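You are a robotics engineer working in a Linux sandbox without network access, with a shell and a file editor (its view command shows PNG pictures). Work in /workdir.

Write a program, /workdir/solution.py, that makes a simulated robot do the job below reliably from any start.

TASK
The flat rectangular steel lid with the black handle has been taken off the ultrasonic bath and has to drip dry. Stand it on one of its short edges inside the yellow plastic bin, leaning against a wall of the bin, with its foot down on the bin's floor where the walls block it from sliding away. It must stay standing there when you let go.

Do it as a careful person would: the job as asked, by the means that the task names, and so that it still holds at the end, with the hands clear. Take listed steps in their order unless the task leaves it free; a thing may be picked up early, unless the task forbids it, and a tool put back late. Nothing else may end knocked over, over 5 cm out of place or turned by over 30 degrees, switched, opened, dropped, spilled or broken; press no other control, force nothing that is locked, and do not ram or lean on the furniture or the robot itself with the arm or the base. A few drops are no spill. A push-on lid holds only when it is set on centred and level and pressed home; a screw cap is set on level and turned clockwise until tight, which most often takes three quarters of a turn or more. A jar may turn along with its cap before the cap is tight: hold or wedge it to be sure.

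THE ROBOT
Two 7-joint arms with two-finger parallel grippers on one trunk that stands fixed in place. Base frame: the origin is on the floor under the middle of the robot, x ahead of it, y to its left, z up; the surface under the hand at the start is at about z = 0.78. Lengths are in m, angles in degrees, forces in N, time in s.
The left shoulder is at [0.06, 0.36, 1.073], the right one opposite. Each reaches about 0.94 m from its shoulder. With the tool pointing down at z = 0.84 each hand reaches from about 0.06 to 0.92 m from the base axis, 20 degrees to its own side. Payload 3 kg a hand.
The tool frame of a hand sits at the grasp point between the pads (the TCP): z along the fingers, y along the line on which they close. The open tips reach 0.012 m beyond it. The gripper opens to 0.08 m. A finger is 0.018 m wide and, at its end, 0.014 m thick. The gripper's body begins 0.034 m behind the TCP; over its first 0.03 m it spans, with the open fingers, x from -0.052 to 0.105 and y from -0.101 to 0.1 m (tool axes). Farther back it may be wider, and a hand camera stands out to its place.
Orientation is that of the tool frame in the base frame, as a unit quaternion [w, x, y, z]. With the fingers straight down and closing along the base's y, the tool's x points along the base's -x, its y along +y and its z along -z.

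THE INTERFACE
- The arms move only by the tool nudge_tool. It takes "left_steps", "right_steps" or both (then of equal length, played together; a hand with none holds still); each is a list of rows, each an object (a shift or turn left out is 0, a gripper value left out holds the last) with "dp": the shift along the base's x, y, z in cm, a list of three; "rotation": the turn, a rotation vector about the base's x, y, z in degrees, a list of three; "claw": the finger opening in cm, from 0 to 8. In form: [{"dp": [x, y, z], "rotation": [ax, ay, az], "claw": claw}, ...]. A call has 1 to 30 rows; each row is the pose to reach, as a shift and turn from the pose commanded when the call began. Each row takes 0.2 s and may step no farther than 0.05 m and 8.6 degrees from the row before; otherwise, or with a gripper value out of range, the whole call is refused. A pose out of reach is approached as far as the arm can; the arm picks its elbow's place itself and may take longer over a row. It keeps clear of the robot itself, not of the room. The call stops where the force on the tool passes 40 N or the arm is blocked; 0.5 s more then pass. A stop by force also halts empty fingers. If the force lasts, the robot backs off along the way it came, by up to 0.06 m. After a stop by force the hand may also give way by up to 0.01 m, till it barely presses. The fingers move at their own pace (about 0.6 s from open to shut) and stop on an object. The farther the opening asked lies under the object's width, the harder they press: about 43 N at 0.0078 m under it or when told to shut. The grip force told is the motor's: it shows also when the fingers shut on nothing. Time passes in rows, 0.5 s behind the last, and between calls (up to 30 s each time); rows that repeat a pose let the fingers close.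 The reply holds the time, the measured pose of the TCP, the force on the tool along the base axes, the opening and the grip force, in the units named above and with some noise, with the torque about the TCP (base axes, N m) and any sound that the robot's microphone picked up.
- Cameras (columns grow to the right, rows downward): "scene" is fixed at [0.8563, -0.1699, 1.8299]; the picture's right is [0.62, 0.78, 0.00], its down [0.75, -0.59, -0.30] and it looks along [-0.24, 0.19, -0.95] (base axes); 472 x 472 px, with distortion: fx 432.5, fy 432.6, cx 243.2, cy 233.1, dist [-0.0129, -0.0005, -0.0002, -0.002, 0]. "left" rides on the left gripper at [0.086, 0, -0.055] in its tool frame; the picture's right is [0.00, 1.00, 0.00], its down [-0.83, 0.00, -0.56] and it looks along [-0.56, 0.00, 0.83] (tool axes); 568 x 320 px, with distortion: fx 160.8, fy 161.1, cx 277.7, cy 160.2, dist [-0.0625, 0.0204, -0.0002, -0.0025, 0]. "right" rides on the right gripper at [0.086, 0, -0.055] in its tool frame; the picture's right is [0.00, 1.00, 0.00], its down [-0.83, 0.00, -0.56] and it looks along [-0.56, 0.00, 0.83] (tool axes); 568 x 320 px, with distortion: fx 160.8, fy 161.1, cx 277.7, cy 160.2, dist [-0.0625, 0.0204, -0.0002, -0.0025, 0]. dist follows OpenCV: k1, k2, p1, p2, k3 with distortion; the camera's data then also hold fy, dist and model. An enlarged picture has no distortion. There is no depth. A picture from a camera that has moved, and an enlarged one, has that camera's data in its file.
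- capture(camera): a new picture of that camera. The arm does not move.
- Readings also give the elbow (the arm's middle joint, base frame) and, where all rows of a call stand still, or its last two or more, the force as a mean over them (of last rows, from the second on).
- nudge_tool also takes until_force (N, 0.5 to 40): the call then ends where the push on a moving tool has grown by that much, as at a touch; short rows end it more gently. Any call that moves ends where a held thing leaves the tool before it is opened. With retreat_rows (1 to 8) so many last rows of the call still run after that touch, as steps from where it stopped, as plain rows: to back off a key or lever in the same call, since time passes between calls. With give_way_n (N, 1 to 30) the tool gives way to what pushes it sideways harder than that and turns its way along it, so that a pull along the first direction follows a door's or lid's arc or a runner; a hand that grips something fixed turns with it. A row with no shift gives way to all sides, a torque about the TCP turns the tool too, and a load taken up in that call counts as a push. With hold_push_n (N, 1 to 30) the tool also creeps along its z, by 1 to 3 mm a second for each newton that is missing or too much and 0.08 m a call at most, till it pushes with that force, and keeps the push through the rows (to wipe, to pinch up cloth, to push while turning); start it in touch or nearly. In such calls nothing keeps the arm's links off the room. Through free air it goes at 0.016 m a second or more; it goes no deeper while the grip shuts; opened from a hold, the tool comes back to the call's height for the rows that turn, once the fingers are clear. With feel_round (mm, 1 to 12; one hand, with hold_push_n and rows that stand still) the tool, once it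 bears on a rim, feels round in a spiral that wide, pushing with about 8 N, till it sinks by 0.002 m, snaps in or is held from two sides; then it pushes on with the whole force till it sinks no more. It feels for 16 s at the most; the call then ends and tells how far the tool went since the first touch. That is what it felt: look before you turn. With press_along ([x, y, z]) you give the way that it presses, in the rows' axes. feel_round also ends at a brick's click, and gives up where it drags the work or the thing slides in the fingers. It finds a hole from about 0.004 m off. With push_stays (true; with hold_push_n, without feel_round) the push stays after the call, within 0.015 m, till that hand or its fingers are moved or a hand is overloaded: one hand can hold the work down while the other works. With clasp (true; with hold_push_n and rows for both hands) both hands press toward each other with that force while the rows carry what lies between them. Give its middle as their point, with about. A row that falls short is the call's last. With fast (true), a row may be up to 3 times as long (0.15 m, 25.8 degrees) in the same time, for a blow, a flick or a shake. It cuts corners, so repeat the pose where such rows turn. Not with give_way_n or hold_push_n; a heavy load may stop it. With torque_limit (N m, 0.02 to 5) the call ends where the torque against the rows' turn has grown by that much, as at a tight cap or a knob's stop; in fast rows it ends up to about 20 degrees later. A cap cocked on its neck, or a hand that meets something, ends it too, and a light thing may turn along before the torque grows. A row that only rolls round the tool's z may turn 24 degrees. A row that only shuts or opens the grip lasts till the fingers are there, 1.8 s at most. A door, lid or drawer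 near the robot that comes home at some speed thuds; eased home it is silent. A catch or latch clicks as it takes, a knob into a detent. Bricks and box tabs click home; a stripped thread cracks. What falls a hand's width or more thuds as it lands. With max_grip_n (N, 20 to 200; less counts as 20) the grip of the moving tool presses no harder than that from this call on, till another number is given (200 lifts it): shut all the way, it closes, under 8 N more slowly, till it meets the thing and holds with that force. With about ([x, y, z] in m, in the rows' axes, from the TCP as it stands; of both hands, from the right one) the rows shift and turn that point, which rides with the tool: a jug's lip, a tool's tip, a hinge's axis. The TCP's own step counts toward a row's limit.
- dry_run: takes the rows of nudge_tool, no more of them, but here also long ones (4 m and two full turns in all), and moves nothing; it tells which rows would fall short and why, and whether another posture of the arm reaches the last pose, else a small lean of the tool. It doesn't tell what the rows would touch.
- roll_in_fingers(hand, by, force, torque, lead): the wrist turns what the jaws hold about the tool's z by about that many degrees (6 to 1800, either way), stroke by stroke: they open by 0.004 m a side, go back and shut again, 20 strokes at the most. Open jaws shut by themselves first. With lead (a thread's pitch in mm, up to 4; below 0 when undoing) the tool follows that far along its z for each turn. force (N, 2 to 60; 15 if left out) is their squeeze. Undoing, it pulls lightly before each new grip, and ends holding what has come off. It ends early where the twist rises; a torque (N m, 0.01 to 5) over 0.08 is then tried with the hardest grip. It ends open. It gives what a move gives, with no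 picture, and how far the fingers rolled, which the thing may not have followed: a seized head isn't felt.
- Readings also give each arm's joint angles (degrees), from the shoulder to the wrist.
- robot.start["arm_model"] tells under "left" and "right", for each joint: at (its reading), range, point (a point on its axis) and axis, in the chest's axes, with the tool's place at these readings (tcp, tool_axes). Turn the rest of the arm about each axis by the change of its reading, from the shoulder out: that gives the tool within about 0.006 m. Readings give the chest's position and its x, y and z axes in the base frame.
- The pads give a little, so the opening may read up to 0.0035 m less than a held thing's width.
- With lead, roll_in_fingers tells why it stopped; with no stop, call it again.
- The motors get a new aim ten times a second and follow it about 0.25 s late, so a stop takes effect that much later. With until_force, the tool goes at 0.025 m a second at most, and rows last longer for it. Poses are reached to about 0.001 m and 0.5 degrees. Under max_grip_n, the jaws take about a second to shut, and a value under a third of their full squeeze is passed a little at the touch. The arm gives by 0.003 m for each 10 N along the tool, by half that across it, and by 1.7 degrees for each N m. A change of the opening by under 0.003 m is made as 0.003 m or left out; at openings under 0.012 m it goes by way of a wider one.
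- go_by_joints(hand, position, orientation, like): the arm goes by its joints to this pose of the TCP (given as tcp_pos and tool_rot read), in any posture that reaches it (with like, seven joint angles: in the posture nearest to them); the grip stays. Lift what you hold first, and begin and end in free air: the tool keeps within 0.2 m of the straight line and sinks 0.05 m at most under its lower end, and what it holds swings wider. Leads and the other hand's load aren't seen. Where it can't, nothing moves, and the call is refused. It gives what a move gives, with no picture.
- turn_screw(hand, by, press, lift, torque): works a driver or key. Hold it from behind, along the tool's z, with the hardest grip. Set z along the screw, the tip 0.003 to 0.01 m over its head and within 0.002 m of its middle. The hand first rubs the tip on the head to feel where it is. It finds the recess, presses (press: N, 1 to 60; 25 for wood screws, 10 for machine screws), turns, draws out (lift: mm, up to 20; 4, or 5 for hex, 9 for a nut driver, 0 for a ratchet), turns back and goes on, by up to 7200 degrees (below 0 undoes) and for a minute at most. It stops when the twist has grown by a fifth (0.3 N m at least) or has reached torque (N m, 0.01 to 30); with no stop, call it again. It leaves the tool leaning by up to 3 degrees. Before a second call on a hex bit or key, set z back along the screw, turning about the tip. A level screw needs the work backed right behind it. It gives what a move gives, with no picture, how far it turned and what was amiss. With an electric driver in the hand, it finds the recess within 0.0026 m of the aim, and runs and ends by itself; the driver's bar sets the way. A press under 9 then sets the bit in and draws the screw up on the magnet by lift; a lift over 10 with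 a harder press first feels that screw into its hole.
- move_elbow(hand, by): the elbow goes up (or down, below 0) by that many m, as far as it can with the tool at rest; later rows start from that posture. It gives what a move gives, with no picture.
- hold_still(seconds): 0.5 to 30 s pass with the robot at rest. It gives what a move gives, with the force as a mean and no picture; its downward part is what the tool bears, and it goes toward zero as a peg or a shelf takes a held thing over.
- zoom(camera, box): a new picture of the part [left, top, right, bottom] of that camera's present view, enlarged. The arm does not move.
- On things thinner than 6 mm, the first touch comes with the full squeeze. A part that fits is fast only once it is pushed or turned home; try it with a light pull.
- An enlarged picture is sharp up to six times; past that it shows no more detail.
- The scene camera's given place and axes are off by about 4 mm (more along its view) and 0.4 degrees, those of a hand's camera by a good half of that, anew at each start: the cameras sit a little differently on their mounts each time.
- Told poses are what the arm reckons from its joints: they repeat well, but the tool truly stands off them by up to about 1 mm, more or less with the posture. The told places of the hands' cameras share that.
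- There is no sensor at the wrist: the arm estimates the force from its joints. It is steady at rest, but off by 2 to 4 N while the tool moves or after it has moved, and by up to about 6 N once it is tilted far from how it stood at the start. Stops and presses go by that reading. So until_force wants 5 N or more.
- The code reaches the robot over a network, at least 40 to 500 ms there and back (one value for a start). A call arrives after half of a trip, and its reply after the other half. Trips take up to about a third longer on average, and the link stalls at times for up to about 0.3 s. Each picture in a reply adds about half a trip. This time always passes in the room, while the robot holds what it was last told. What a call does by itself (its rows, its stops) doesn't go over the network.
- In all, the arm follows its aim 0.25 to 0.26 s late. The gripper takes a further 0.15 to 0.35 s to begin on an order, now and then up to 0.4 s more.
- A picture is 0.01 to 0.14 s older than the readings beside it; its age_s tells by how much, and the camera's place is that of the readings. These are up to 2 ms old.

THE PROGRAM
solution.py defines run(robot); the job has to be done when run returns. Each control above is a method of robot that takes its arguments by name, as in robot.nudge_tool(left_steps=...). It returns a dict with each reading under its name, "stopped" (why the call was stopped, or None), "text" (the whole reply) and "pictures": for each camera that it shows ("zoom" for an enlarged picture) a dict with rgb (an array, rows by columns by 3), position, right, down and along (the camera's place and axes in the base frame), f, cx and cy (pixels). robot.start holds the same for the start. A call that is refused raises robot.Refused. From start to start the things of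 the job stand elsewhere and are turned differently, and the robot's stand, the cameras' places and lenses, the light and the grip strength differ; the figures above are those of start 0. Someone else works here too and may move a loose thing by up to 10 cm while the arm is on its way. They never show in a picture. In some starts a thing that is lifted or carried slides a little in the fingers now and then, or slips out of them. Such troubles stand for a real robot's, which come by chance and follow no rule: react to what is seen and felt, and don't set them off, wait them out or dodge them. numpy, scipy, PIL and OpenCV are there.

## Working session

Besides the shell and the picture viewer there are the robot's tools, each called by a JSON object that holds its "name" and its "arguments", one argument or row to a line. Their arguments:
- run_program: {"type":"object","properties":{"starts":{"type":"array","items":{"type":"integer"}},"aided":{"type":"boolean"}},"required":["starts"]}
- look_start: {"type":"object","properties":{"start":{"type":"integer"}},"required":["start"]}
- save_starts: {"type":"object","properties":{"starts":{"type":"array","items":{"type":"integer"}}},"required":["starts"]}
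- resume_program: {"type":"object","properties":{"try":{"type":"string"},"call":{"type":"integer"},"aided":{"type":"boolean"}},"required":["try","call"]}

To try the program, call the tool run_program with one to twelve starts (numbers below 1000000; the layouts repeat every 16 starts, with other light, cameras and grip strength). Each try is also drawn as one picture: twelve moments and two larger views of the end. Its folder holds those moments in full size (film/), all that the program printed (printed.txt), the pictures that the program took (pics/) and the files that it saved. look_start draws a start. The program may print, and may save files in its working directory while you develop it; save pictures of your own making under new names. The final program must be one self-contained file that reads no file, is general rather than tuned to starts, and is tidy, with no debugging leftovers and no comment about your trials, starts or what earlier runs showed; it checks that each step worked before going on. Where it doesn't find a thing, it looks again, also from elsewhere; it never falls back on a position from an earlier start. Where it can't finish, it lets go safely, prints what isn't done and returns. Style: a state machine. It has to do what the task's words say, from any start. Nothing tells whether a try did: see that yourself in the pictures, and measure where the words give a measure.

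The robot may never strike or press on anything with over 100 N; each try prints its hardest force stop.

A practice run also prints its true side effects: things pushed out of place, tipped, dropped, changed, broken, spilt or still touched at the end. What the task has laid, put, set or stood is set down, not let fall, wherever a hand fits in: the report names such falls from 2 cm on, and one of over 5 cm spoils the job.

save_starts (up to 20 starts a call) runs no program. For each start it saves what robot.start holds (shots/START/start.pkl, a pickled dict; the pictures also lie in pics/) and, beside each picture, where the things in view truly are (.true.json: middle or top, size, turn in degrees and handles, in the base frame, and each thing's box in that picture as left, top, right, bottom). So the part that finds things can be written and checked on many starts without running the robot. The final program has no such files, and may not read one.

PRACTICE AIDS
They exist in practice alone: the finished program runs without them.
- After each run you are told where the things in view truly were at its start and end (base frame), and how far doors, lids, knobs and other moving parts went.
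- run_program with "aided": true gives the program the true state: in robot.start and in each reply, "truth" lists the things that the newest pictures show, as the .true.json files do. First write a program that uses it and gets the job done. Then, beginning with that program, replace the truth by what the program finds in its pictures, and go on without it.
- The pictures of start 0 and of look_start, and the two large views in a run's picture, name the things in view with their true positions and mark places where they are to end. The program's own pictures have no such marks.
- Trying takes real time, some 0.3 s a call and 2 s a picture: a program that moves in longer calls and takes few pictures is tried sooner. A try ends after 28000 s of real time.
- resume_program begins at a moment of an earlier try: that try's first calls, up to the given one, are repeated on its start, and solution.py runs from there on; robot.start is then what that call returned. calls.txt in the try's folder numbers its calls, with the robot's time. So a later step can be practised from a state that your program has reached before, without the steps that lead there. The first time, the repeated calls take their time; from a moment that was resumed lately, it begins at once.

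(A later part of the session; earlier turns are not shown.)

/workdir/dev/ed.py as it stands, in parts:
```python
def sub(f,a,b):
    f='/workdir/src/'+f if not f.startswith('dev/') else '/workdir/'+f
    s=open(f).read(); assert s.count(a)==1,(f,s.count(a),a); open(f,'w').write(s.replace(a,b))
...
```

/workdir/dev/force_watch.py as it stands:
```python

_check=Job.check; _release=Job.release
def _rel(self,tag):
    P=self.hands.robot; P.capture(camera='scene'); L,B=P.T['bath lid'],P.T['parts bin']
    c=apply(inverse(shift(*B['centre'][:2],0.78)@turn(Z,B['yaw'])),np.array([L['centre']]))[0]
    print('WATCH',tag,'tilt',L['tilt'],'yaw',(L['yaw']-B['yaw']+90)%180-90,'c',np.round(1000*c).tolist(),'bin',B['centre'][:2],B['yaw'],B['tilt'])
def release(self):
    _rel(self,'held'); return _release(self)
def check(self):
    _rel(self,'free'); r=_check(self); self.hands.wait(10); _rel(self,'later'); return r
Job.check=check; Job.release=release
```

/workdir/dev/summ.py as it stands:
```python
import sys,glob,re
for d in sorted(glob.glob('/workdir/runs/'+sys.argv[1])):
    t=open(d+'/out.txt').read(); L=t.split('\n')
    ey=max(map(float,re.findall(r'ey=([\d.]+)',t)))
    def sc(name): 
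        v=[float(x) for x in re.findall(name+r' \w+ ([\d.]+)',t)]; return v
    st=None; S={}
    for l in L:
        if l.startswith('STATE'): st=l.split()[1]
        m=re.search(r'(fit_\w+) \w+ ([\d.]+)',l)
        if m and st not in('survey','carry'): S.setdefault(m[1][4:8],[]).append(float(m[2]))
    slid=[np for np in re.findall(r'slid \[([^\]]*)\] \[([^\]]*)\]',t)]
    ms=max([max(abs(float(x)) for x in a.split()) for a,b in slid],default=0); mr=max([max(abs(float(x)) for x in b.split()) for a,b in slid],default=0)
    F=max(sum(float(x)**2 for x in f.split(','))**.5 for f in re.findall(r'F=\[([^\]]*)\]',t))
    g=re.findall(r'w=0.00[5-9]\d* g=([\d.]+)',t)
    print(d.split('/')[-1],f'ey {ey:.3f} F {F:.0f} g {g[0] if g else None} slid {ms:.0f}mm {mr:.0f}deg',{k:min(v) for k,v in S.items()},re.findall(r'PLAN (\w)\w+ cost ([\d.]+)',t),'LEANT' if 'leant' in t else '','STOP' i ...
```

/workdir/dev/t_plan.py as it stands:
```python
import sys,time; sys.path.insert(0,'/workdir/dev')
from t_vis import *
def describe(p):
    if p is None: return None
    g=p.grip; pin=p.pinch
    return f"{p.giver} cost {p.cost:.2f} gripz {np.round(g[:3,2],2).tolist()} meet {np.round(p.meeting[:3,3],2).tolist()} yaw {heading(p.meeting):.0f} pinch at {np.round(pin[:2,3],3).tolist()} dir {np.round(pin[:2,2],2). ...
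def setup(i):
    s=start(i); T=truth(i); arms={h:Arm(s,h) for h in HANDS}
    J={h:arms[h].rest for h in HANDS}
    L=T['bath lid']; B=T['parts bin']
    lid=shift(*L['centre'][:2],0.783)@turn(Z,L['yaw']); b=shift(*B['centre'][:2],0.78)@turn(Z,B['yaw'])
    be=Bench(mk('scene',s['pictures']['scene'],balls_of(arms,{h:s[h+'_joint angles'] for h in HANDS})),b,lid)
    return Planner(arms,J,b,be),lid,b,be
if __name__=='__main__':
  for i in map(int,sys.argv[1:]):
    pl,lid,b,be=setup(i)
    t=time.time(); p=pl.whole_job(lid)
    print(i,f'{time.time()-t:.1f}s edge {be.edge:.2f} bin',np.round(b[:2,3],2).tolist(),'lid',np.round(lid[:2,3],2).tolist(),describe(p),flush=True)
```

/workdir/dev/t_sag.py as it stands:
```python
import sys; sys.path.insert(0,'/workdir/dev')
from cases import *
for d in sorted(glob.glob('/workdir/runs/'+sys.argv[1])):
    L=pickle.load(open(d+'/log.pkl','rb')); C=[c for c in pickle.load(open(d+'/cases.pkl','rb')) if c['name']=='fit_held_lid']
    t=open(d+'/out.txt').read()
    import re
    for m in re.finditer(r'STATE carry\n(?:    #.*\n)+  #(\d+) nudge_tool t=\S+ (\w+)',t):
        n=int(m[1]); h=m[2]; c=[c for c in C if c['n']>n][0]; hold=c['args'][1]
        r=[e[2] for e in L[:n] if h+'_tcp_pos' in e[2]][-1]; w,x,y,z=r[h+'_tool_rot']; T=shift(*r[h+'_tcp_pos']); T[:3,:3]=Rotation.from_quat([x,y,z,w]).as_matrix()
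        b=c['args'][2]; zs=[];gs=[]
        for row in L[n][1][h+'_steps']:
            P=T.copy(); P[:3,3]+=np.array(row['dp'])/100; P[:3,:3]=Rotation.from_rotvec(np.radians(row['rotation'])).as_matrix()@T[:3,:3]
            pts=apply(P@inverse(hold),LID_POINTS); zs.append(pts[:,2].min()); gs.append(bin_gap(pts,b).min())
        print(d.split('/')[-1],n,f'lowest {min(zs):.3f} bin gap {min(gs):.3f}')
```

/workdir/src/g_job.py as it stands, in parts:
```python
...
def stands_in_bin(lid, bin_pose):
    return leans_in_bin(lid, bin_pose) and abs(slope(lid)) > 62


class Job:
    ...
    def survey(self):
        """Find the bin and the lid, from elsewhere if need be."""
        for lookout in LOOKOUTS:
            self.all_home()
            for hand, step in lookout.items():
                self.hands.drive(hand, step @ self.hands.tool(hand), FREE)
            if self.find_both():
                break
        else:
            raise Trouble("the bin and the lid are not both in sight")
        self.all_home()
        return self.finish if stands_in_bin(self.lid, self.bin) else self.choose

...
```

View /workdir/runs/027_start77/film.png

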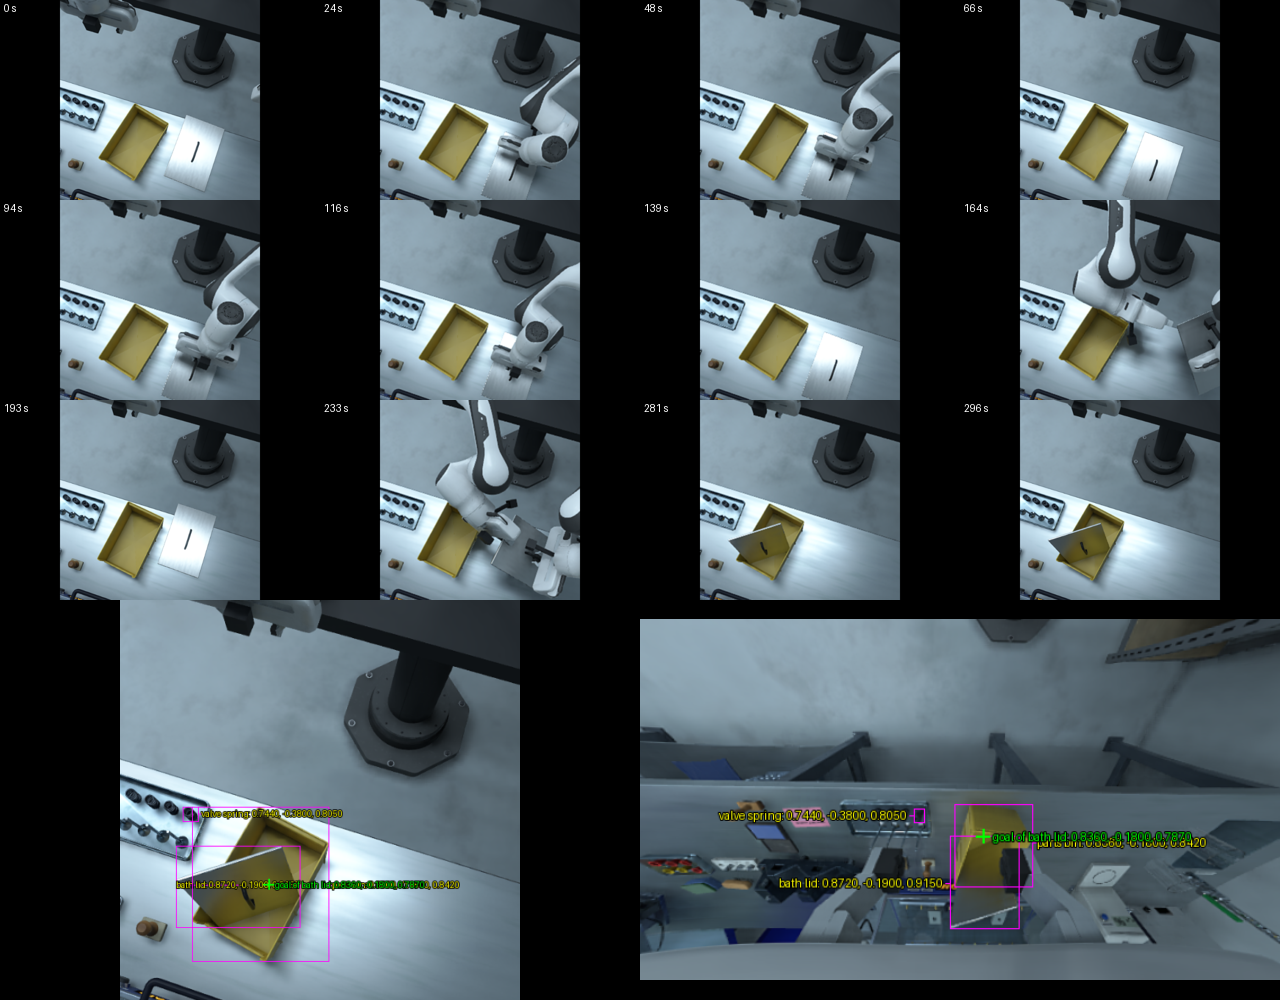

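```bash
cd /workdir && cat > /tmp/e5.py <<'EOF'
import sys; sys.path.insert(0,'/workdir/dev')
from ed import *
sub('g_job.py','''        return self.finish if stands_in_bin(self.lid, self.bin) else self.choose''','''        return self.finish if self.releases and stands_in_bin(self.lid, self.bin) else self.choose''')
EOF
python /tmp/e5.py; cat src/*.py dev/force_watch.py dev/harness.py > solution.py;  (python dev/t_plan.py 0 1 2 3 4 5 6 7 > /tmp/a.txt & python dev/t_plan.py 8 9 10 11 12 13 14 15 > /tmp/b.txt; wait); cat /tmp/a.txt /tmp/b.txt | cut -c1-190
```

```text
0 10.0s edge 0.63 bin [0.74, -0.15] lid [0.76, 0.25] left cost 2.68 gripz [-0.21, 0.0, -0.98] meet [0.77, 0.15, 0.99] yaw -100 pinch at [0.112, 0.0] dir [-1.0, 0.0]
1 5.9s edge 0.63 bin [0.85, -0.13] lid [0.83, 0.21] left cost 3.67 gripz [0.0, 0.17, -0.98] meet [0.71, 0.04, 0.99] yaw -140 pinch at [0.112, 0.0] dir [-0.91, 0.41]
2 5.2s edge 0.62 bin [0.85, -0.1] lid [0.9, 0.19] left cost 5.70 gripz [-0.41, 0.0, -0.91] meet [0.7, 0.15, 0.99] yaw -160 pinch at [0.112, 0.065] dir [-0.5, -0.87]
3 7.2s edge 0.62 bin [0.82, -0.02] lid [0.74, 0.33] left cost 7.99 gripz [-0.21, 0.33, -0.92] meet [0.7, 0.26, 0.99] yaw -40 pinch at [0.112, -0.065] dir [-0.71, 0.71]
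4 10.0s edge 0.62 bin [0.81, -0.1] lid [0.74, 0.26] left cost 3.12 gripz [-0.21, 0.0, -0.98] meet [0.7, 0.15, 0.99] yaw -140 pinch at [0.112, 0.0] dir [-0.91, 0.41]
5 6.3s edge 0.62 bin [0.86, -0.02] lid [0.77, 0.26] left cost 4.98 gripz [-0.0, 0.0, -1.0] meet [0.7, 0.21, 0.99] yaw -120 pinch at [0.112, -0.065] dir [-0.71, 0.71]
6 12.0s edge 0.58 bin [0.73, 0.05] lid [0.71, 0.3] left cost 5.87 gripz [-0.0, -0.17, -0.98] meet [0.66, 0.26, 0.99] yaw -140 pinch at [0.112, 0.0] dir [-0.91, 0.41]
7 8.8s edge 0.64 bin [0.8, -0.14] lid [0.87, 0.09] left cost 3.73 gripz [-0.41, 0.0, -0.91] meet [0.72, 0.15, 0.99] yaw -80 pinch at [0.112, 0.0] dir [-0.98, 0.21]
8 9.3s edge 0.63 bin [0.82, -0.11] lid [0.72, 0.25] left cost 4.55 gripz [-0.21, 0.0, -0.98] meet [0.71, 0.15, 0.99] yaw -140 pinch at [0.112, 0.065] dir [-0.5, -0.87]
9 15.4s edge 0.57 bin [0.76, -0.16] lid [0.68, 0.09] left cost 2.22 gripz [-0.0, 0.0, -1.0] meet [0.65, 0.1, 0.99] yaw -140 pinch at [0.112, 0.0] dir [-0.91, -0.41]
10 7.5s edge 0.68 bin [0.78, -0.17] lid [0.88, 0.15] left cost 4.37 gripz [0.56, 0.0, -0.83] meet [0.76, 0.15, 0.99] yaw -80 pinch at [0.112, 0.0] dir [-0.98, 0.21]
11 2.6s edge 0.68 bin [0.92, -0.03] lid [0.8, 0.27] left cost 5.67 gripz [-0.21, 0.17, -0.96] meet [0.76, 0.21, 0.99] yaw -40 pinch at [0.112, -0.065] dir [-0.5, 0.87]
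12 10.4s edge 0.63 bin [0.76, 0.04] lid [0.74, 0.29] left cost 5.74 gripz [-0.21, -0.17, -0.96] meet [0.71, 0.26, 0.99] yaw -140 pinch at [0.112, 0.0] dir [-0.91, 0.41]
13 8.9s edge 0.67 bin [0.83, -0.17] lid [0.79, 0.06] left cost 4.09 gripz [-0.0, 0.17, -0.98] meet [0.81, 0.15, 0.99] yaw -100 pinch at [0.112, 0.0] dir [-0.91, 0.41]
14 9.3s edge 0.63 bin [0.81, -0.07] lid [0.72, 0.26] left cost 3.24 gripz [-0.41, 0.0, -0.91] meet [0.71, 0.15, 0.99] yaw -120 pinch at [0.112, 0.0] dir [-0.91, -0.41]
15 4.7s edge 0.68 bin [0.88, -0.02] lid [0.8, 0.28] left cost 5.34 gripz [-0.41, 0.0, -0.91] meet [0.76, 0.21, 0.99] yaw -160 pinch at [0.112, 0.065] dir [-0.26, -0.97]
```

{"name": "run_program", "arguments": {
  "starts": [72,76,78,80,81,82,83,85],
  "aided": true
}}

```text
start 72: the program ran to its end; ended at 112 s after 74 calls; force stops 0; side effects: none; picture: runs/028_start72/film.png
truly, at the start (base frame, m): bath lid middle [0.723, 0.248, 0.796], turned -68.0 degrees; parts bin middle [0.825, -0.113, 0.842], turned -10.0 degrees; valve spring middle [0.722, -0.286, 0.805], turned -90.0 degrees; valve spring middle [0.722, -0.328, 0.805], turned -50.0 degrees; engine valve middle [0.78, -0.286, 0.835], turned -90.0 degrees; lab beaker middle [0.78, 0.47, 0.827], turned -90.0 degrees
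truly, at the end (base frame, m): bath lid middle [0.812, -0.16, 0.915], turned 124.0 degrees; parts bin middle [0.822, -0.122, 0.842], turned -11.0 degrees; valve spring middle [0.722, -0.286, 0.805], turned -90.0 degrees; valve spring middle [0.722, -0.328, 0.805], turned -50.0 degrees; valve spring middle [0.722, -0.37, 0.805], turned -10.0 degrees; valve spring middle [0.722, -0.412, 0.805], turned 30.0 degrees; engine valve middle [0.78, -0.286, 0.835], turned -90.0 degrees
truly, parts that move: measure button slides from 0 (shut) to 4 (open) mm: -0 at the start, -0 to -0 on the way, -0 at the end; tester probe slides from 0 (shut) to 110 (open) mm: 0 at the start, 0 to 0 on the way, 0 at the end; air valve lever turns from 0 (shut) to 90 (open) degrees: 0 at the start, 0 to 0 on the way, 0 at the end; blow-off hood turns from 0 (shut) to 105 (open) degrees: -0 at the start, -0 to -0 on the way, -0 at the end; air pressure selector turns from -45 (shut) to 45 (open) degrees: 45 at the start, 45 to 45 on the way, 45 at the end; blow-off stop button slides from 0 (shut) to 4 (open) mm: -0 at the start, -0 to -0 on the way, -0 at the end
Done: the lid leans in the bin, 12 degrees from upright.

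start 76: the program ran to its end; ended at 390 s after 208 calls; force stops 0; side effects: none; picture: runs/028_start76/film.png
truly, at the start (base frame, m): bath lid middle [0.739, 0.288, 0.796], turned 3.0 degrees; parts bin middle [0.759, 0.036, 0.842], turned 128.0 degrees; lab beaker middle [0.78, 0.47, 0.827], turned -90.0 degrees
truly, at the end (base frame, m): bath lid middle [0.795, 0.064, 0.915], turned 81.0 degrees; parts bin middle [0.762, 0.045, 0.842], turned 125.0 degrees; valve spring middle [0.722, -0.306, 0.805], turned -90.0 degrees; valve spring middle [0.722, -0.348, 0.805], turned -50.0 degrees; valve spring middle [0.722, -0.39, 0.805], turned -10.0 degrees; valve spring middle [0.722, -0.432, 0.805], turned 30.0 degrees
truly, parts that move: tester probe slides from 0 (shut) to 110 (open) mm: 0 at the start, 0 to 0 on the way, 0 at the end; rinse water lever turns from 0 (shut) to 80 (open) degrees: 0 at the start, 0 to 0 on the way, 0 at the end; air valve lever turns from 0 (shut) to 90 (open) degrees: 0 at the start, 0 to 0 on the way, 0 at the end; measure button slides from 0 (shut) to 4 (open) mm: -0 at the start, -0 to -0 on the way, -0 at the end; air pressure selector turns from -45 (shut) to 45 (open) degrees: 45 at the start, 45 to 45 on the way, 45 at the end
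Setback in grasp: the lid is no longer where it lay | Setback in lift: the left hand did not arrive: stopped in row 6 (left hand): the held thin | Setback in lift: the left hand did not arrive: stopped in row 11 (left hand): the held thi | Setback in grasp: the left hand did not arrive: stopped in row 6 (left hand): the force on | Setback in grasp: the left hand did not arrive: stopped in row 6 (left hand): the force on | Setback in grasp: the left hand did not arrive: stopped in row 6 (left hand): the force on | Setback in grasp: the left hand did not arrive: stopped in row 6 (left hand): the force on | Done: the lid leans in the bin, 12 degrees from upright.

start 78: the program ran to its end; ended at 106 s after 74 calls; force stops 0; side effects: none; picture: runs/028_start78/film.png
truly, at the start (base frame, m): bath lid middle [0.724, 0.26, 0.796], turned -125.0 degrees; parts bin middle [0.812, -0.071, 0.842], turned 143.0 degrees
truly, at the end (base frame, m): bath lid middle [0.84, -0.032, 0.915], turned -169.0 degrees; parts bin middle [0.818, -0.067, 0.842], turned 145.0 degrees; valve spring middle [0.722, -0.309, 0.805], turned -90.0 degrees; valve spring middle [0.722, -0.351, 0.805], turned -50.0 degrees; valve spring middle [0.722, -0.393, 0.805], turned -10.0 degrees; valve spring middle [0.722, -0.435, 0.805], turned 30.0 degrees
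truly, parts that move: tester probe slides from 0 (shut) to 110 (open) mm: 0 at the start, 0 to 0 on the way, 0 at the end; air valve lever turns from 0 (shut) to 90 (open) degrees: 0 at the start, 0 to 0 on the way, 0 at the end; measure button slides from 0 (shut) to 4 (open) mm: -0 at the start, -0 to -0 on the way, -0 at the end; blow-off hood turns from 0 (shut) to 105 (open) degrees: -0 at the start, -0 to -0 on the way, -0 at the end; air pressure selector turns from -45 (shut) to 45 (open) degrees: 45 at the start, 45 to 45 on the way, 45 at the end
Done: the lid leans in the bin, 11 degrees from upright.

start 80: the program ran to its end; ended at 133 s after 74 calls; force stops 0; side effects: none; picture: runs/028_start80/film.png
truly, at the start (base frame, m): bath lid middle [0.763, 0.251, 0.796], turned -154.0 degrees; parts bin middle [0.744, -0.153, 0.842], turned 51.0 degrees
truly, at the end (base frame, m): bath lid middle [0.705, -0.126, 0.915], turned -82.0 degrees; parts bin middle [0.739, -0.148, 0.842], turned 53.0 degrees; valve spring middle [0.722, -0.35, 0.805], turned -90.0 degrees; valve spring middle [0.722, -0.392, 0.805], turned -50.0 degrees; valve spring middle [0.722, -0.434, 0.805], turned -10.0 degrees
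truly, parts that move: measure button slides from 0 (shut) to 4 (open) mm: -0 at the start, -0 to -0 on the way, -0 at the end; tester probe slides from 0 (shut) to 110 (open) mm: 0 at the start, 0 to 0 on the way, 0 at the end; air valve lever turns from 0 (shut) to 90 (open) degrees: 0 at the start, 0 to 0 on the way, 0 at the end; rinse water lever turns from 0 (shut) to 80 (open) degrees: 0 at the start, 0 to 0 on the way, 0 at the end; blow-off hood turns from 0 (shut) to 105 (open) degrees: -0 at the start, -0 to -0 on the way, -0 at the end; air pressure selector turns from -45 (shut) to 45 (open) degrees: 45 at the start, 45 to 45 on the way, 45 at the end
Done: the lid leans in the bin, 11 degrees from upright.

start 81: the program ran to its end; ended at 131 s after 74 calls; force stops 0; side effects: none; picture: runs/028_start81/film.png
truly, at the start (base frame, m): bath lid middle [0.829, 0.206, 0.796], turned 113.0 degrees; parts bin middle [0.854, -0.134, 0.842], turned 45.0 degrees; valve spring middle [0.722, -0.416, 0.805], turned -90.0 degrees; engine valve middle [0.78, -0.416, 0.835], turned -90.0 degrees; valve spring middle [0.722, -0.458, 0.805], turned -50.0 degrees; engine valve middle [0.78, -0.458, 0.835], turned -90.0 degrees
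truly, at the end (base frame, m): bath lid middle [0.819, -0.1, 0.915], turned 92.0 degrees; parts bin middle [0.85, -0.127, 0.842], turned 46.0 degrees; valve spring middle [0.722, -0.416, 0.805], turned -90.0 degrees
truly, parts that move: air valve lever turns from 0 (shut) to 90 (open) degrees: 0 at the start, 0 to 0 on the way, 0 at the end; tester probe slides from 0 (shut) to 110 (open) mm: 0 at the start, 0 to 0 on the way, 0 at the end; air pressure selector turns from -45 (shut) to 45 (open) degrees: 45 at the start, 45 to 45 on the way, 45 at the end; measure button slides from 0 (shut) to 4 (open) mm: -0 at the start, -0 to -0 on the way, -0 at the end; blow-off hood turns from 0 (shut) to 105 (open) degrees: -0 at the start, -0 to -0 on the way, -0 at the end; blow-off stop button slides from 0 (shut) to 4 (open) mm: -0 at the start, -0 to -0 on the way, -0 at the end; blow-off start button slides from 0 (shut) to 4 (open) mm: -0 at the start, -0 to -0 on the way, -0 at the end
Done: the lid leans in the bin, 11 degrees from upright.

start 82: the program ran to its end; ended at 123 s after 74 calls; force stops 0; side effects: none; picture: runs/028_start82/film.png
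truly, at the start (base frame, m): bath lid middle [0.895, 0.192, 0.796], turned -6.0 degrees; parts bin middle [0.854, -0.095, 0.842], turned 76.0 degrees; valve spring middle [0.67, -0.33, 0.805], turned -90.0 degrees; valve spring middle [0.67, -0.372, 0.805], turned -50.0 degrees; engine valve middle [0.728, -0.33, 0.835], turned -90.0 degrees; engine valve middle [0.728, -0.372, 0.835], turned -90.0 degrees; valve spring middle [0.67, -0.414, 0.805], turned -10.0 degrees
truly, at the end (base frame, m): bath lid middle [0.9, -0.108, 0.915], turned -58.0 degrees; parts bin middle [0.86, -0.102, 0.842], turned 77.0 degrees; valve spring middle [0.67, -0.33, 0.805], turned -90.0 degrees; valve spring middle [0.67, -0.372, 0.805], turned -50.0 degrees; valve spring middle [0.67, -0.414, 0.805], turned -10.0 degrees; engine valve middle [0.728, -0.33, 0.835], turned -90.0 degrees; engine valve middle [0.728, -0.372, 0.835], turned -90.0 degrees; valve spring middle [0.67, -0.456, 0.805], turned 30.0 degrees; engine valve middle [0.728, -0.414, 0.835], turned -90.0 degrees
truly, parts that move: measure button slides from 0 (shut) to 4 (open) mm: -0 at the start, -0 to -0 on the way, -0 at the end; air valve lever turns from 0 (shut) to 90 (open) degrees: 0 at the start, 0 to 0 on the way, 0 at the end; tester probe slides from 0 (shut) to 110 (open) mm: 0 at the start, 0 to 0 on the way, 0 at the end; air pressure selector turns from -45 (shut) to 45 (open) degrees: 45 at the start, 45 to 45 on the way, 45 at the end; blow-off hood turns from 0 (shut) to 105 (open) degrees: -0 at the start, -0 to -0 on the way, -0 at the end; blow-off stop button slides from 0 (shut) to 4 (open) mm: -0 at the start, -0 to -0 on the way, -0 at the end; blow-off start button slides from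 0 (shut) to 4 (open) mm: -0 at the start, -0 to -0 on the way, -0 at the end
Done: the lid leans in the bin, 12 degrees from upright.

start 83: the program ran to its end; ended at 123 s after 89 calls; force stops 0; side effects: none; picture: runs/028_start83/film.png
truly, at the start (base frame, m): bath lid middle [0.741, 0.333, 0.796], turned -6.0 degrees; parts bin middle [0.82, -0.016, 0.842], turned 140.0 degrees
truly, at the end (base frame, m): bath lid middle [0.848, 0.018, 0.915], turned 94.0 degrees; parts bin middle [0.82, -0.01, 0.842], turned 139.0 degrees; valve spring middle [0.722, -0.262, 0.805], turned -50.0 degrees; valve spring middle [0.722, -0.304, 0.805], turned -10.0 degrees; valve spring middle [0.722, -0.22, 0.805], turned -90.0 degrees; valve spring middle [0.722, -0.346, 0.805], turned 30.0 degrees
truly, parts that move: tester probe slides from 0 (shut) to 110 (open) mm: 0 at the start, 0 to 0 on the way, 0 at the end; air valve lever turns from 0 (shut) to 90 (open) degrees: 0 at the start, 0 to 0 on the way, 0 at the end; measure button slides from 0 (shut) to 4 (open) mm: -0 at the start, -0 to -0 on the way, -0 at the end; air pressure selector turns from -45 (shut) to 45 (open) degrees: 45 at the start, 45 to 45 on the way, 45 at the end; blow-off hood turns from 0 (shut) to 105 (open) degrees: -0 at the start, -0 to -0 on the way, -0 at the end; blow-off stop button slides from 0 (shut) to 4 (open) mm: -0 at the start, -0 to -0 on the way, -0 at the end
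Setback in grasp: the lid is no longer where it lay | Done: the lid leans in the bin, 12 degrees from upright.

start 85: the program ran to its end; ended at 129 s after 74 calls; force stops 0; side effects: none; picture: runs/028_start85/film.png
truly, at the start (base frame, m): bath lid middle [0.766, 0.263, 0.796], turned -26.0 degrees; parts bin middle [0.865, -0.022, 0.842], turned 106.0 degrees; valve spring middle [0.722, -0.279, 0.805], turned -90.0 degrees; engine valve middle [0.78, -0.279, 0.835], turned -90.0 degrees; valve spring middle [0.722, -0.321, 0.805], turned -50.0 degrees; engine valve middle [0.78, -0.321, 0.835], turned -90.0 degrees; valve spring middle [0.722, -0.363, 0.805], turned -10.0 degrees; engine valve middle [0.78, -0.363, 0.835], turned -90.0 degrees
truly, at the end (base frame, m): bath lid middle [0.905, -0.006, 0.915], turned 59.0 degrees; parts bin middle [0.867, -0.011, 0.842], turned 103.0 degrees; valve spring middle [0.722, -0.279, 0.805], turned -90.0 degrees; valve spring middle [0.722, -0.321, 0.805], turned -50.0 degrees; valve spring middle [0.722, -0.363, 0.805], turned -10.0 degrees; valve spring middle [0.722, -0.405, 0.805], turned 30.0 degrees
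truly, parts that move: measure button slides from 0 (shut) to 4 (open) mm: -0 at the start, -0 to -0 on the way, -0 at the end; tester probe slides from 0 (shut) to 110 (open) mm: 0 at the start, 0 to 0 on the way, 0 at the end; air valve lever turns from 0 (shut) to 90 (open) degrees: 0 at the start, 0 to 0 on the way, 0 at the end; rinse water lever turns from 0 (shut) to 80 (open) degrees: 0 at the start, 0 to 0 on the way, 0 at the end; blow-off hood turns from 0 (shut) to 105 (open) degrees: -0 at the start, -0 to -0 on the way, -0 at the end; air pressure selector turns from -45 (shut) to 45 (open) degrees: 45 at the start, 45 to 45 on the way, 45 at the end
Done: the lid leans in the bin, 13 degrees from upright.
```

```bash
cd /workdir && python dev/summ.py '028_*'; grep -E "WATCH (later)" runs/028_*/out.txt | cut -c1-120; python dev/t_sag.py '028_*' | tr '\n' ';'; echo; grep -E "PLAN|Setback|fit_lying|stopped|STATE grasp" runs/028_start76/out.txt | sed -E 's/ +/ /g' | cut -c1-215 | sed -n 18,70p
```

```text
028_start72 ey 0.339 F 6 g 41.1 slid 4mm 1deg {'lyin': 0.82, 'held': 0.81, 'bin': 0.74, 'lid': 0.9} [('l', '4.12')]   
028_start76 ey 0.361 F 9 g 35.9 slid 3mm 0deg {'lyin': 0.38, 'held': 0.81, 'bin': 0.65, 'lid': 0.82} [('l', '5.39'), ('l', '8.87'), ('l', '9.03'), ('l', '9.22'), ('l', '9.21'), ('l', '10.49'), ('l', '10.46'), ('l', '10.46')]   
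028_start78 ey 0.341 F 7 g 43.4 slid 2mm 8deg {'lyin': 0.87, 'held': 0.85, 'bin': 0.67, 'lid': 0.83} [('l', '3.06')]   
028_start80 ey 0.345 F 3 g 37.9 slid 2mm 1deg {'lyin': 0.85, 'held': 0.81, 'bin': 0.71, 'lid': 0.86} [('l', '2.62')]   
028_start81 ey 0.343 F 4 g 39.6 slid 1mm 0deg {'lyin': 0.85, 'held': 0.75, 'bin': 0.69, 'lid': 0.81} [('l', '3.47')]   
028_start82 ey 0.329 F 5 g 34.9 slid 4mm 1deg {'lyin': 0.82, 'held': 0.77, 'bin': 0.75, 'lid': 0.85} [('l', '5.70')]   
028_start83 ey 0.353 F 5 g 28.7 slid 4mm 3deg {'lyin': 0.37, 'held': 0.79, 'bin': 0.7, 'lid': 0.79} [('l', '7.77'), ('l', '4.95')]   
028_start85 ey 0.345 F 4 g 25.0 slid 4mm 1deg {'lyin': 0.79, 'held': 0.78, 'bin': 0.74, 'lid': 0.78} [('l', '4.72')]   
runs/028_start72/out.txt:WATCH later tilt 78 yaw -45.0 c [-3.0, -39.0, 135.0] bin [0.822, -0.122] -11.0 0
runs/028_start76/out.txt:WATCH later tilt 78 yaw -44.0 c [-3.0, -38.0, 135.0] bin [0.762, 0.045] 125.0 0
runs/028_start78/out.txt:WATCH later tilt 79 yaw 46.0 c [2.0, -41.0, 135.0] bin [0.818, -0.067] 145.0 0
runs/028_start80/out.txt:WATCH later tilt 78 yaw 45.0 c [-3.0, 40.0, 135.0] bin [0.739, -0.148] 53.0 0
runs/028_start81/out.txt:WATCH later tilt 78 yaw 46.0 c [-2.0, 41.0, 135.0] bin [0.85, -0.127] 46.0 0
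runs/028_start82/out.txt:WATCH later tilt 78 yaw 45.0 c [3.0, -40.0, 135.0] bin [0.86, -0.102] 77.0 0
runs/028_start83/out.txt:WATCH later tilt 78 yaw -45.0 c [-3.0, -40.0, 135.0] bin [0.82, -0.01] 139.0 0
runs/028_start85/out.txt:WATCH later tilt 77 yaw -44.0 c [-4.0, -38.0, 135.0] bin [0.867, -0.011] 103.0 0
028_start72 40 lowest 0.922 bin gap 0.017;028_start76 174 lowest 0.920 bin gap 0.015;028_start78 40 lowest 0.929 bin gap 0.024;028_start80 40 lowest 0.922 bin gap 0.017;028_start81 40 lowest 0.924 bin gap 0.019;028_start82 40 lowest 0.921 bin gap 0.016;028_start83 55 lowest 0.919 bin gap 0.014;028_start85 40 lowest 0.919 bin gap 0.014;
 PLAN left cost 9.03 gripz [-0.41, -0.31, -0.86] meet [0.7, 0.26, 0.99] yaw -140 pinch [0.112, 0.065] dir [-0.5, -0.87] edge 0.624 cpu 8.0
STATE grasp
 #56 fit_lying_lid slr 0.85 0.83/0.82/0.90 [0.789, 0.33, 0.783] hd -176 sl -0.0 ERR [-0.9 0.3 -0.5] -0.3
 #61 fit_lying_lid slr 0.79 0.87/0.70/0.82 [0.791, 0.331, 0.783] hd -177 sl -0.0 ERR [-2.1 0.3 0.5] 0.4
 #63 nudge_tool t=114.0 left n=11 p=[0.7907, 0.3309, 0.9468] F=[-0.1, -0.2, -1.3] w=0.0 g=27.7 q=[2, 32, 3, 98, -43, 35, 36] ey=0.348 stopped in row 11 (left hand): the held thing left the tool; the commanded pose i
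Setback in lift: the left hand did not arrive: stopped in row 11 (left hand): the held thing left the tool; the commanded pose is now the measured one
 #71 fit_lying_lid slr 0.87 0.88/0.85/0.88 [0.794, 0.34, 0.783] hd 4 sl -0.0 ERR [ 2.7 1.1 -0.5] -0.2
 #74 fit_lying_lid slr 0.87 0.84/0.84/0.92 [0.791, 0.34, 0.783] hd 4 sl -0.0 ERR [ 0.4 0.7 -0.5] 0.2
 PLAN left cost 9.22 gripz [-0.41, -0.31, -0.86] meet [0.7, 0.26, 0.99] yaw -140 pinch [0.112, 0.065] dir [-0.5, -0.87] edge 0.624 cpu 8.0
STATE grasp
 #79 fit_lying_lid slr 0.85 0.83/0.84/0.88 [0.79, 0.34, 0.783] hd -176 sl -0.0 ERR [-0.7 0.6 -0.5] 0.3
 #81 nudge_tool t=148.2 left n=6 p=[0.7895, 0.3382, 0.8098] F=[-0.2, -1.7, -0.1] w=0.0319 g=0.0 q=[6, 46, -4, 95, -50, 25, 47] ey=0.337 stopped in row 6 (left hand): the force on the tool changed by as much as was a
Setback in grasp: the left hand did not arrive: stopped in row 6 (left hand): the force on the tool changed by as much as was asked; the commanded pose now lies on the row's line, as far along as the tool got
 #88 fit_lying_lid slr 0.87 0.86/0.85/0.90 [0.795, 0.34, 0.783] hd 4 sl -0.0 ERR [ 2.7 1.2 -0.5] -0.2
 #91 fit_lying_lid slr 0.86 0.83/0.84/0.92 [0.792, 0.34, 0.783] hd 4 sl -0.0 ERR [ 0.1 0.9 -0.5] 0.2
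 PLAN left cost 9.21 gripz [-0.41, -0.31, -0.86] meet [0.7, 0.26, 0.99] yaw -140 pinch [0.112, 0.065] dir [-0.5, -0.87] edge 0.624 cpu 6.8
STATE grasp
 #96 fit_lying_lid slr 0.85 0.82/0.84/0.88 [0.791, 0.34, 0.783] hd -176 sl 0.0 ERR [-0.7 1.1 -0.5] 0.3
 #98 nudge_tool t=180.7 left n=6 p=[0.7908, 0.3388, 0.8098] F=[-2.6, -1.1, 2.9] w=0.0319 g=0.1 q=[6, 46, -4, 94, -49, 25, 46] ey=0.336 stopped in row 6 (left hand): the force on the tool changed by as much as was as
Setback in grasp: the left hand did not arrive: stopped in row 6 (left hand): the force on the tool changed by as much as was asked; the commanded pose now lies on the row's line, as far along as the tool got
 #105 fit_lying_lid slr 0.87 0.87/0.86/0.87 [0.794, 0.34, 0.783] hd 4 sl -0.0 ERR [ 1.9 1.2 -0.5] -0.2
 #108 fit_lying_lid slr 0.87 0.85/0.85/0.93 [0.792, 0.34, 0.783] hd 4 sl -0.0 ERR [-0.3 0.8 -0.5] 0.1
 PLAN left cost 10.49 gripz [-0.21, -0.33, -0.92] meet [0.7, 0.26, 0.99] yaw -60 pinch [0.112, -0.065] dir [-0.97, 0.26] edge 0.624 cpu 6.2
STATE grasp
 #113 fit_lying_lid slr 0.86 0.86/0.83/0.89 [0.791, 0.34, 0.783] hd -176 sl 0.0 ERR [-0.9 0.8 -0.5] 0.1
 #115 nudge_tool t=212.9 left n=6 p=[0.7915, 0.3386, 0.8091] F=[-0.4, -1.0, 2.5] w=0.0319 g=0.0 q=[8, 49, -4, 87, -30, 39, 30] ey=0.326 stopped in row 6 (left hand): the force on the tool changed by as much as was a
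Setback in grasp: the left hand did not arrive: stopped in row 6 (left hand): the force on the tool changed by as much as was asked; the commanded pose now lies on the row's line, as far along as the tool got
 #122 fit_lying_lid slr 0.88 0.88/0.86/0.90 [0.794, 0.34, 0.783] hd 4 sl -0.0 ERR [ 3. 0.3 -0.5] -0.3
 #125 fit_lying_lid slr 0.87 0.84/0.84/0.92 [0.792, 0.34, 0.783] hd 4 sl -0.0 ERR [ 0.5 -0.1 -0.5] 0.1
 PLAN left cost 10.46 gripz [-0.21, -0.33, -0.92] meet [0.7, 0.26, 0.99] yaw -60 pinch [0.112, -0.065] dir [-0.97, 0.26] edge 0.624 cpu 8.5
STATE grasp
 #130 fit_lying_lid slr 0.85 0.85/0.81/0.89 [0.791, 0.34, 0.783] hd -176 sl -0.0 ERR [-0. 0. -0.5] 0.2
 #132 nudge_tool t=247.1 left n=6 p=[0.7906, 0.3382, 0.8093] F=[-0.4, 0.0, 2.3] w=0.0319 g=0.0 q=[8, 49, -4, 88, -30, 38, 31] ey=0.326 stopped in row 6 (left hand): the force on the tool changed by as much as was as
Setback in grasp: the left hand did not arrive: stopped in row 6 (left hand): the force on the tool changed by as much as was asked; the commanded pose now lies on the row's line, as far along as the tool got
 #139 fit_lying_lid slr 0.86 0.86/0.85/0.88 [0.795, 0.342, 0.783] hd 4 sl -0.0 ERR [ 3.3 1.5 -0.5] -0.3
 #142 fit_lying_lid slr 0.87 0.83/0.85/0.92 [0.792, 0.341, 0.783] hd 4 sl -0.0 ERR [ 0.4 1. -0.5] 0.0
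 PLAN left cost 10.46 gripz [-0.21, -0.33, -0.92] meet [0.7, 0.26, 0.99] yaw -60 pinch [0.112, -0.065] dir [-0.97, 0.26] edge 0.624 cpu 7.9
STATE grasp
 #147 fit_lying_lid slr 0.84 0.84/0.79/0.89 [0.792, 0.341, 0.783] hd -176 sl 0.0 ERR [-0.3 0.8 -0.5] 0.1
 #152 fit_lying_lid slr 0.84 0.84/0.86/0.83 [0.792, 0.341, 0.783] hd -176 sl -0.0 ERR [-1.8 1.1 0.5] -0.1
 #188 nudge_tool t=352.7 right n=17 p=[0.7254, 0.0404, 1.0203] F=[-1.5, -1.6, 0.9] w=0.0059 g=35.9 q=[41, 35, -13, 83, 9, 44, 37] stopped in row 16 (right hand): the force on the tool changed by as much as was asked
```

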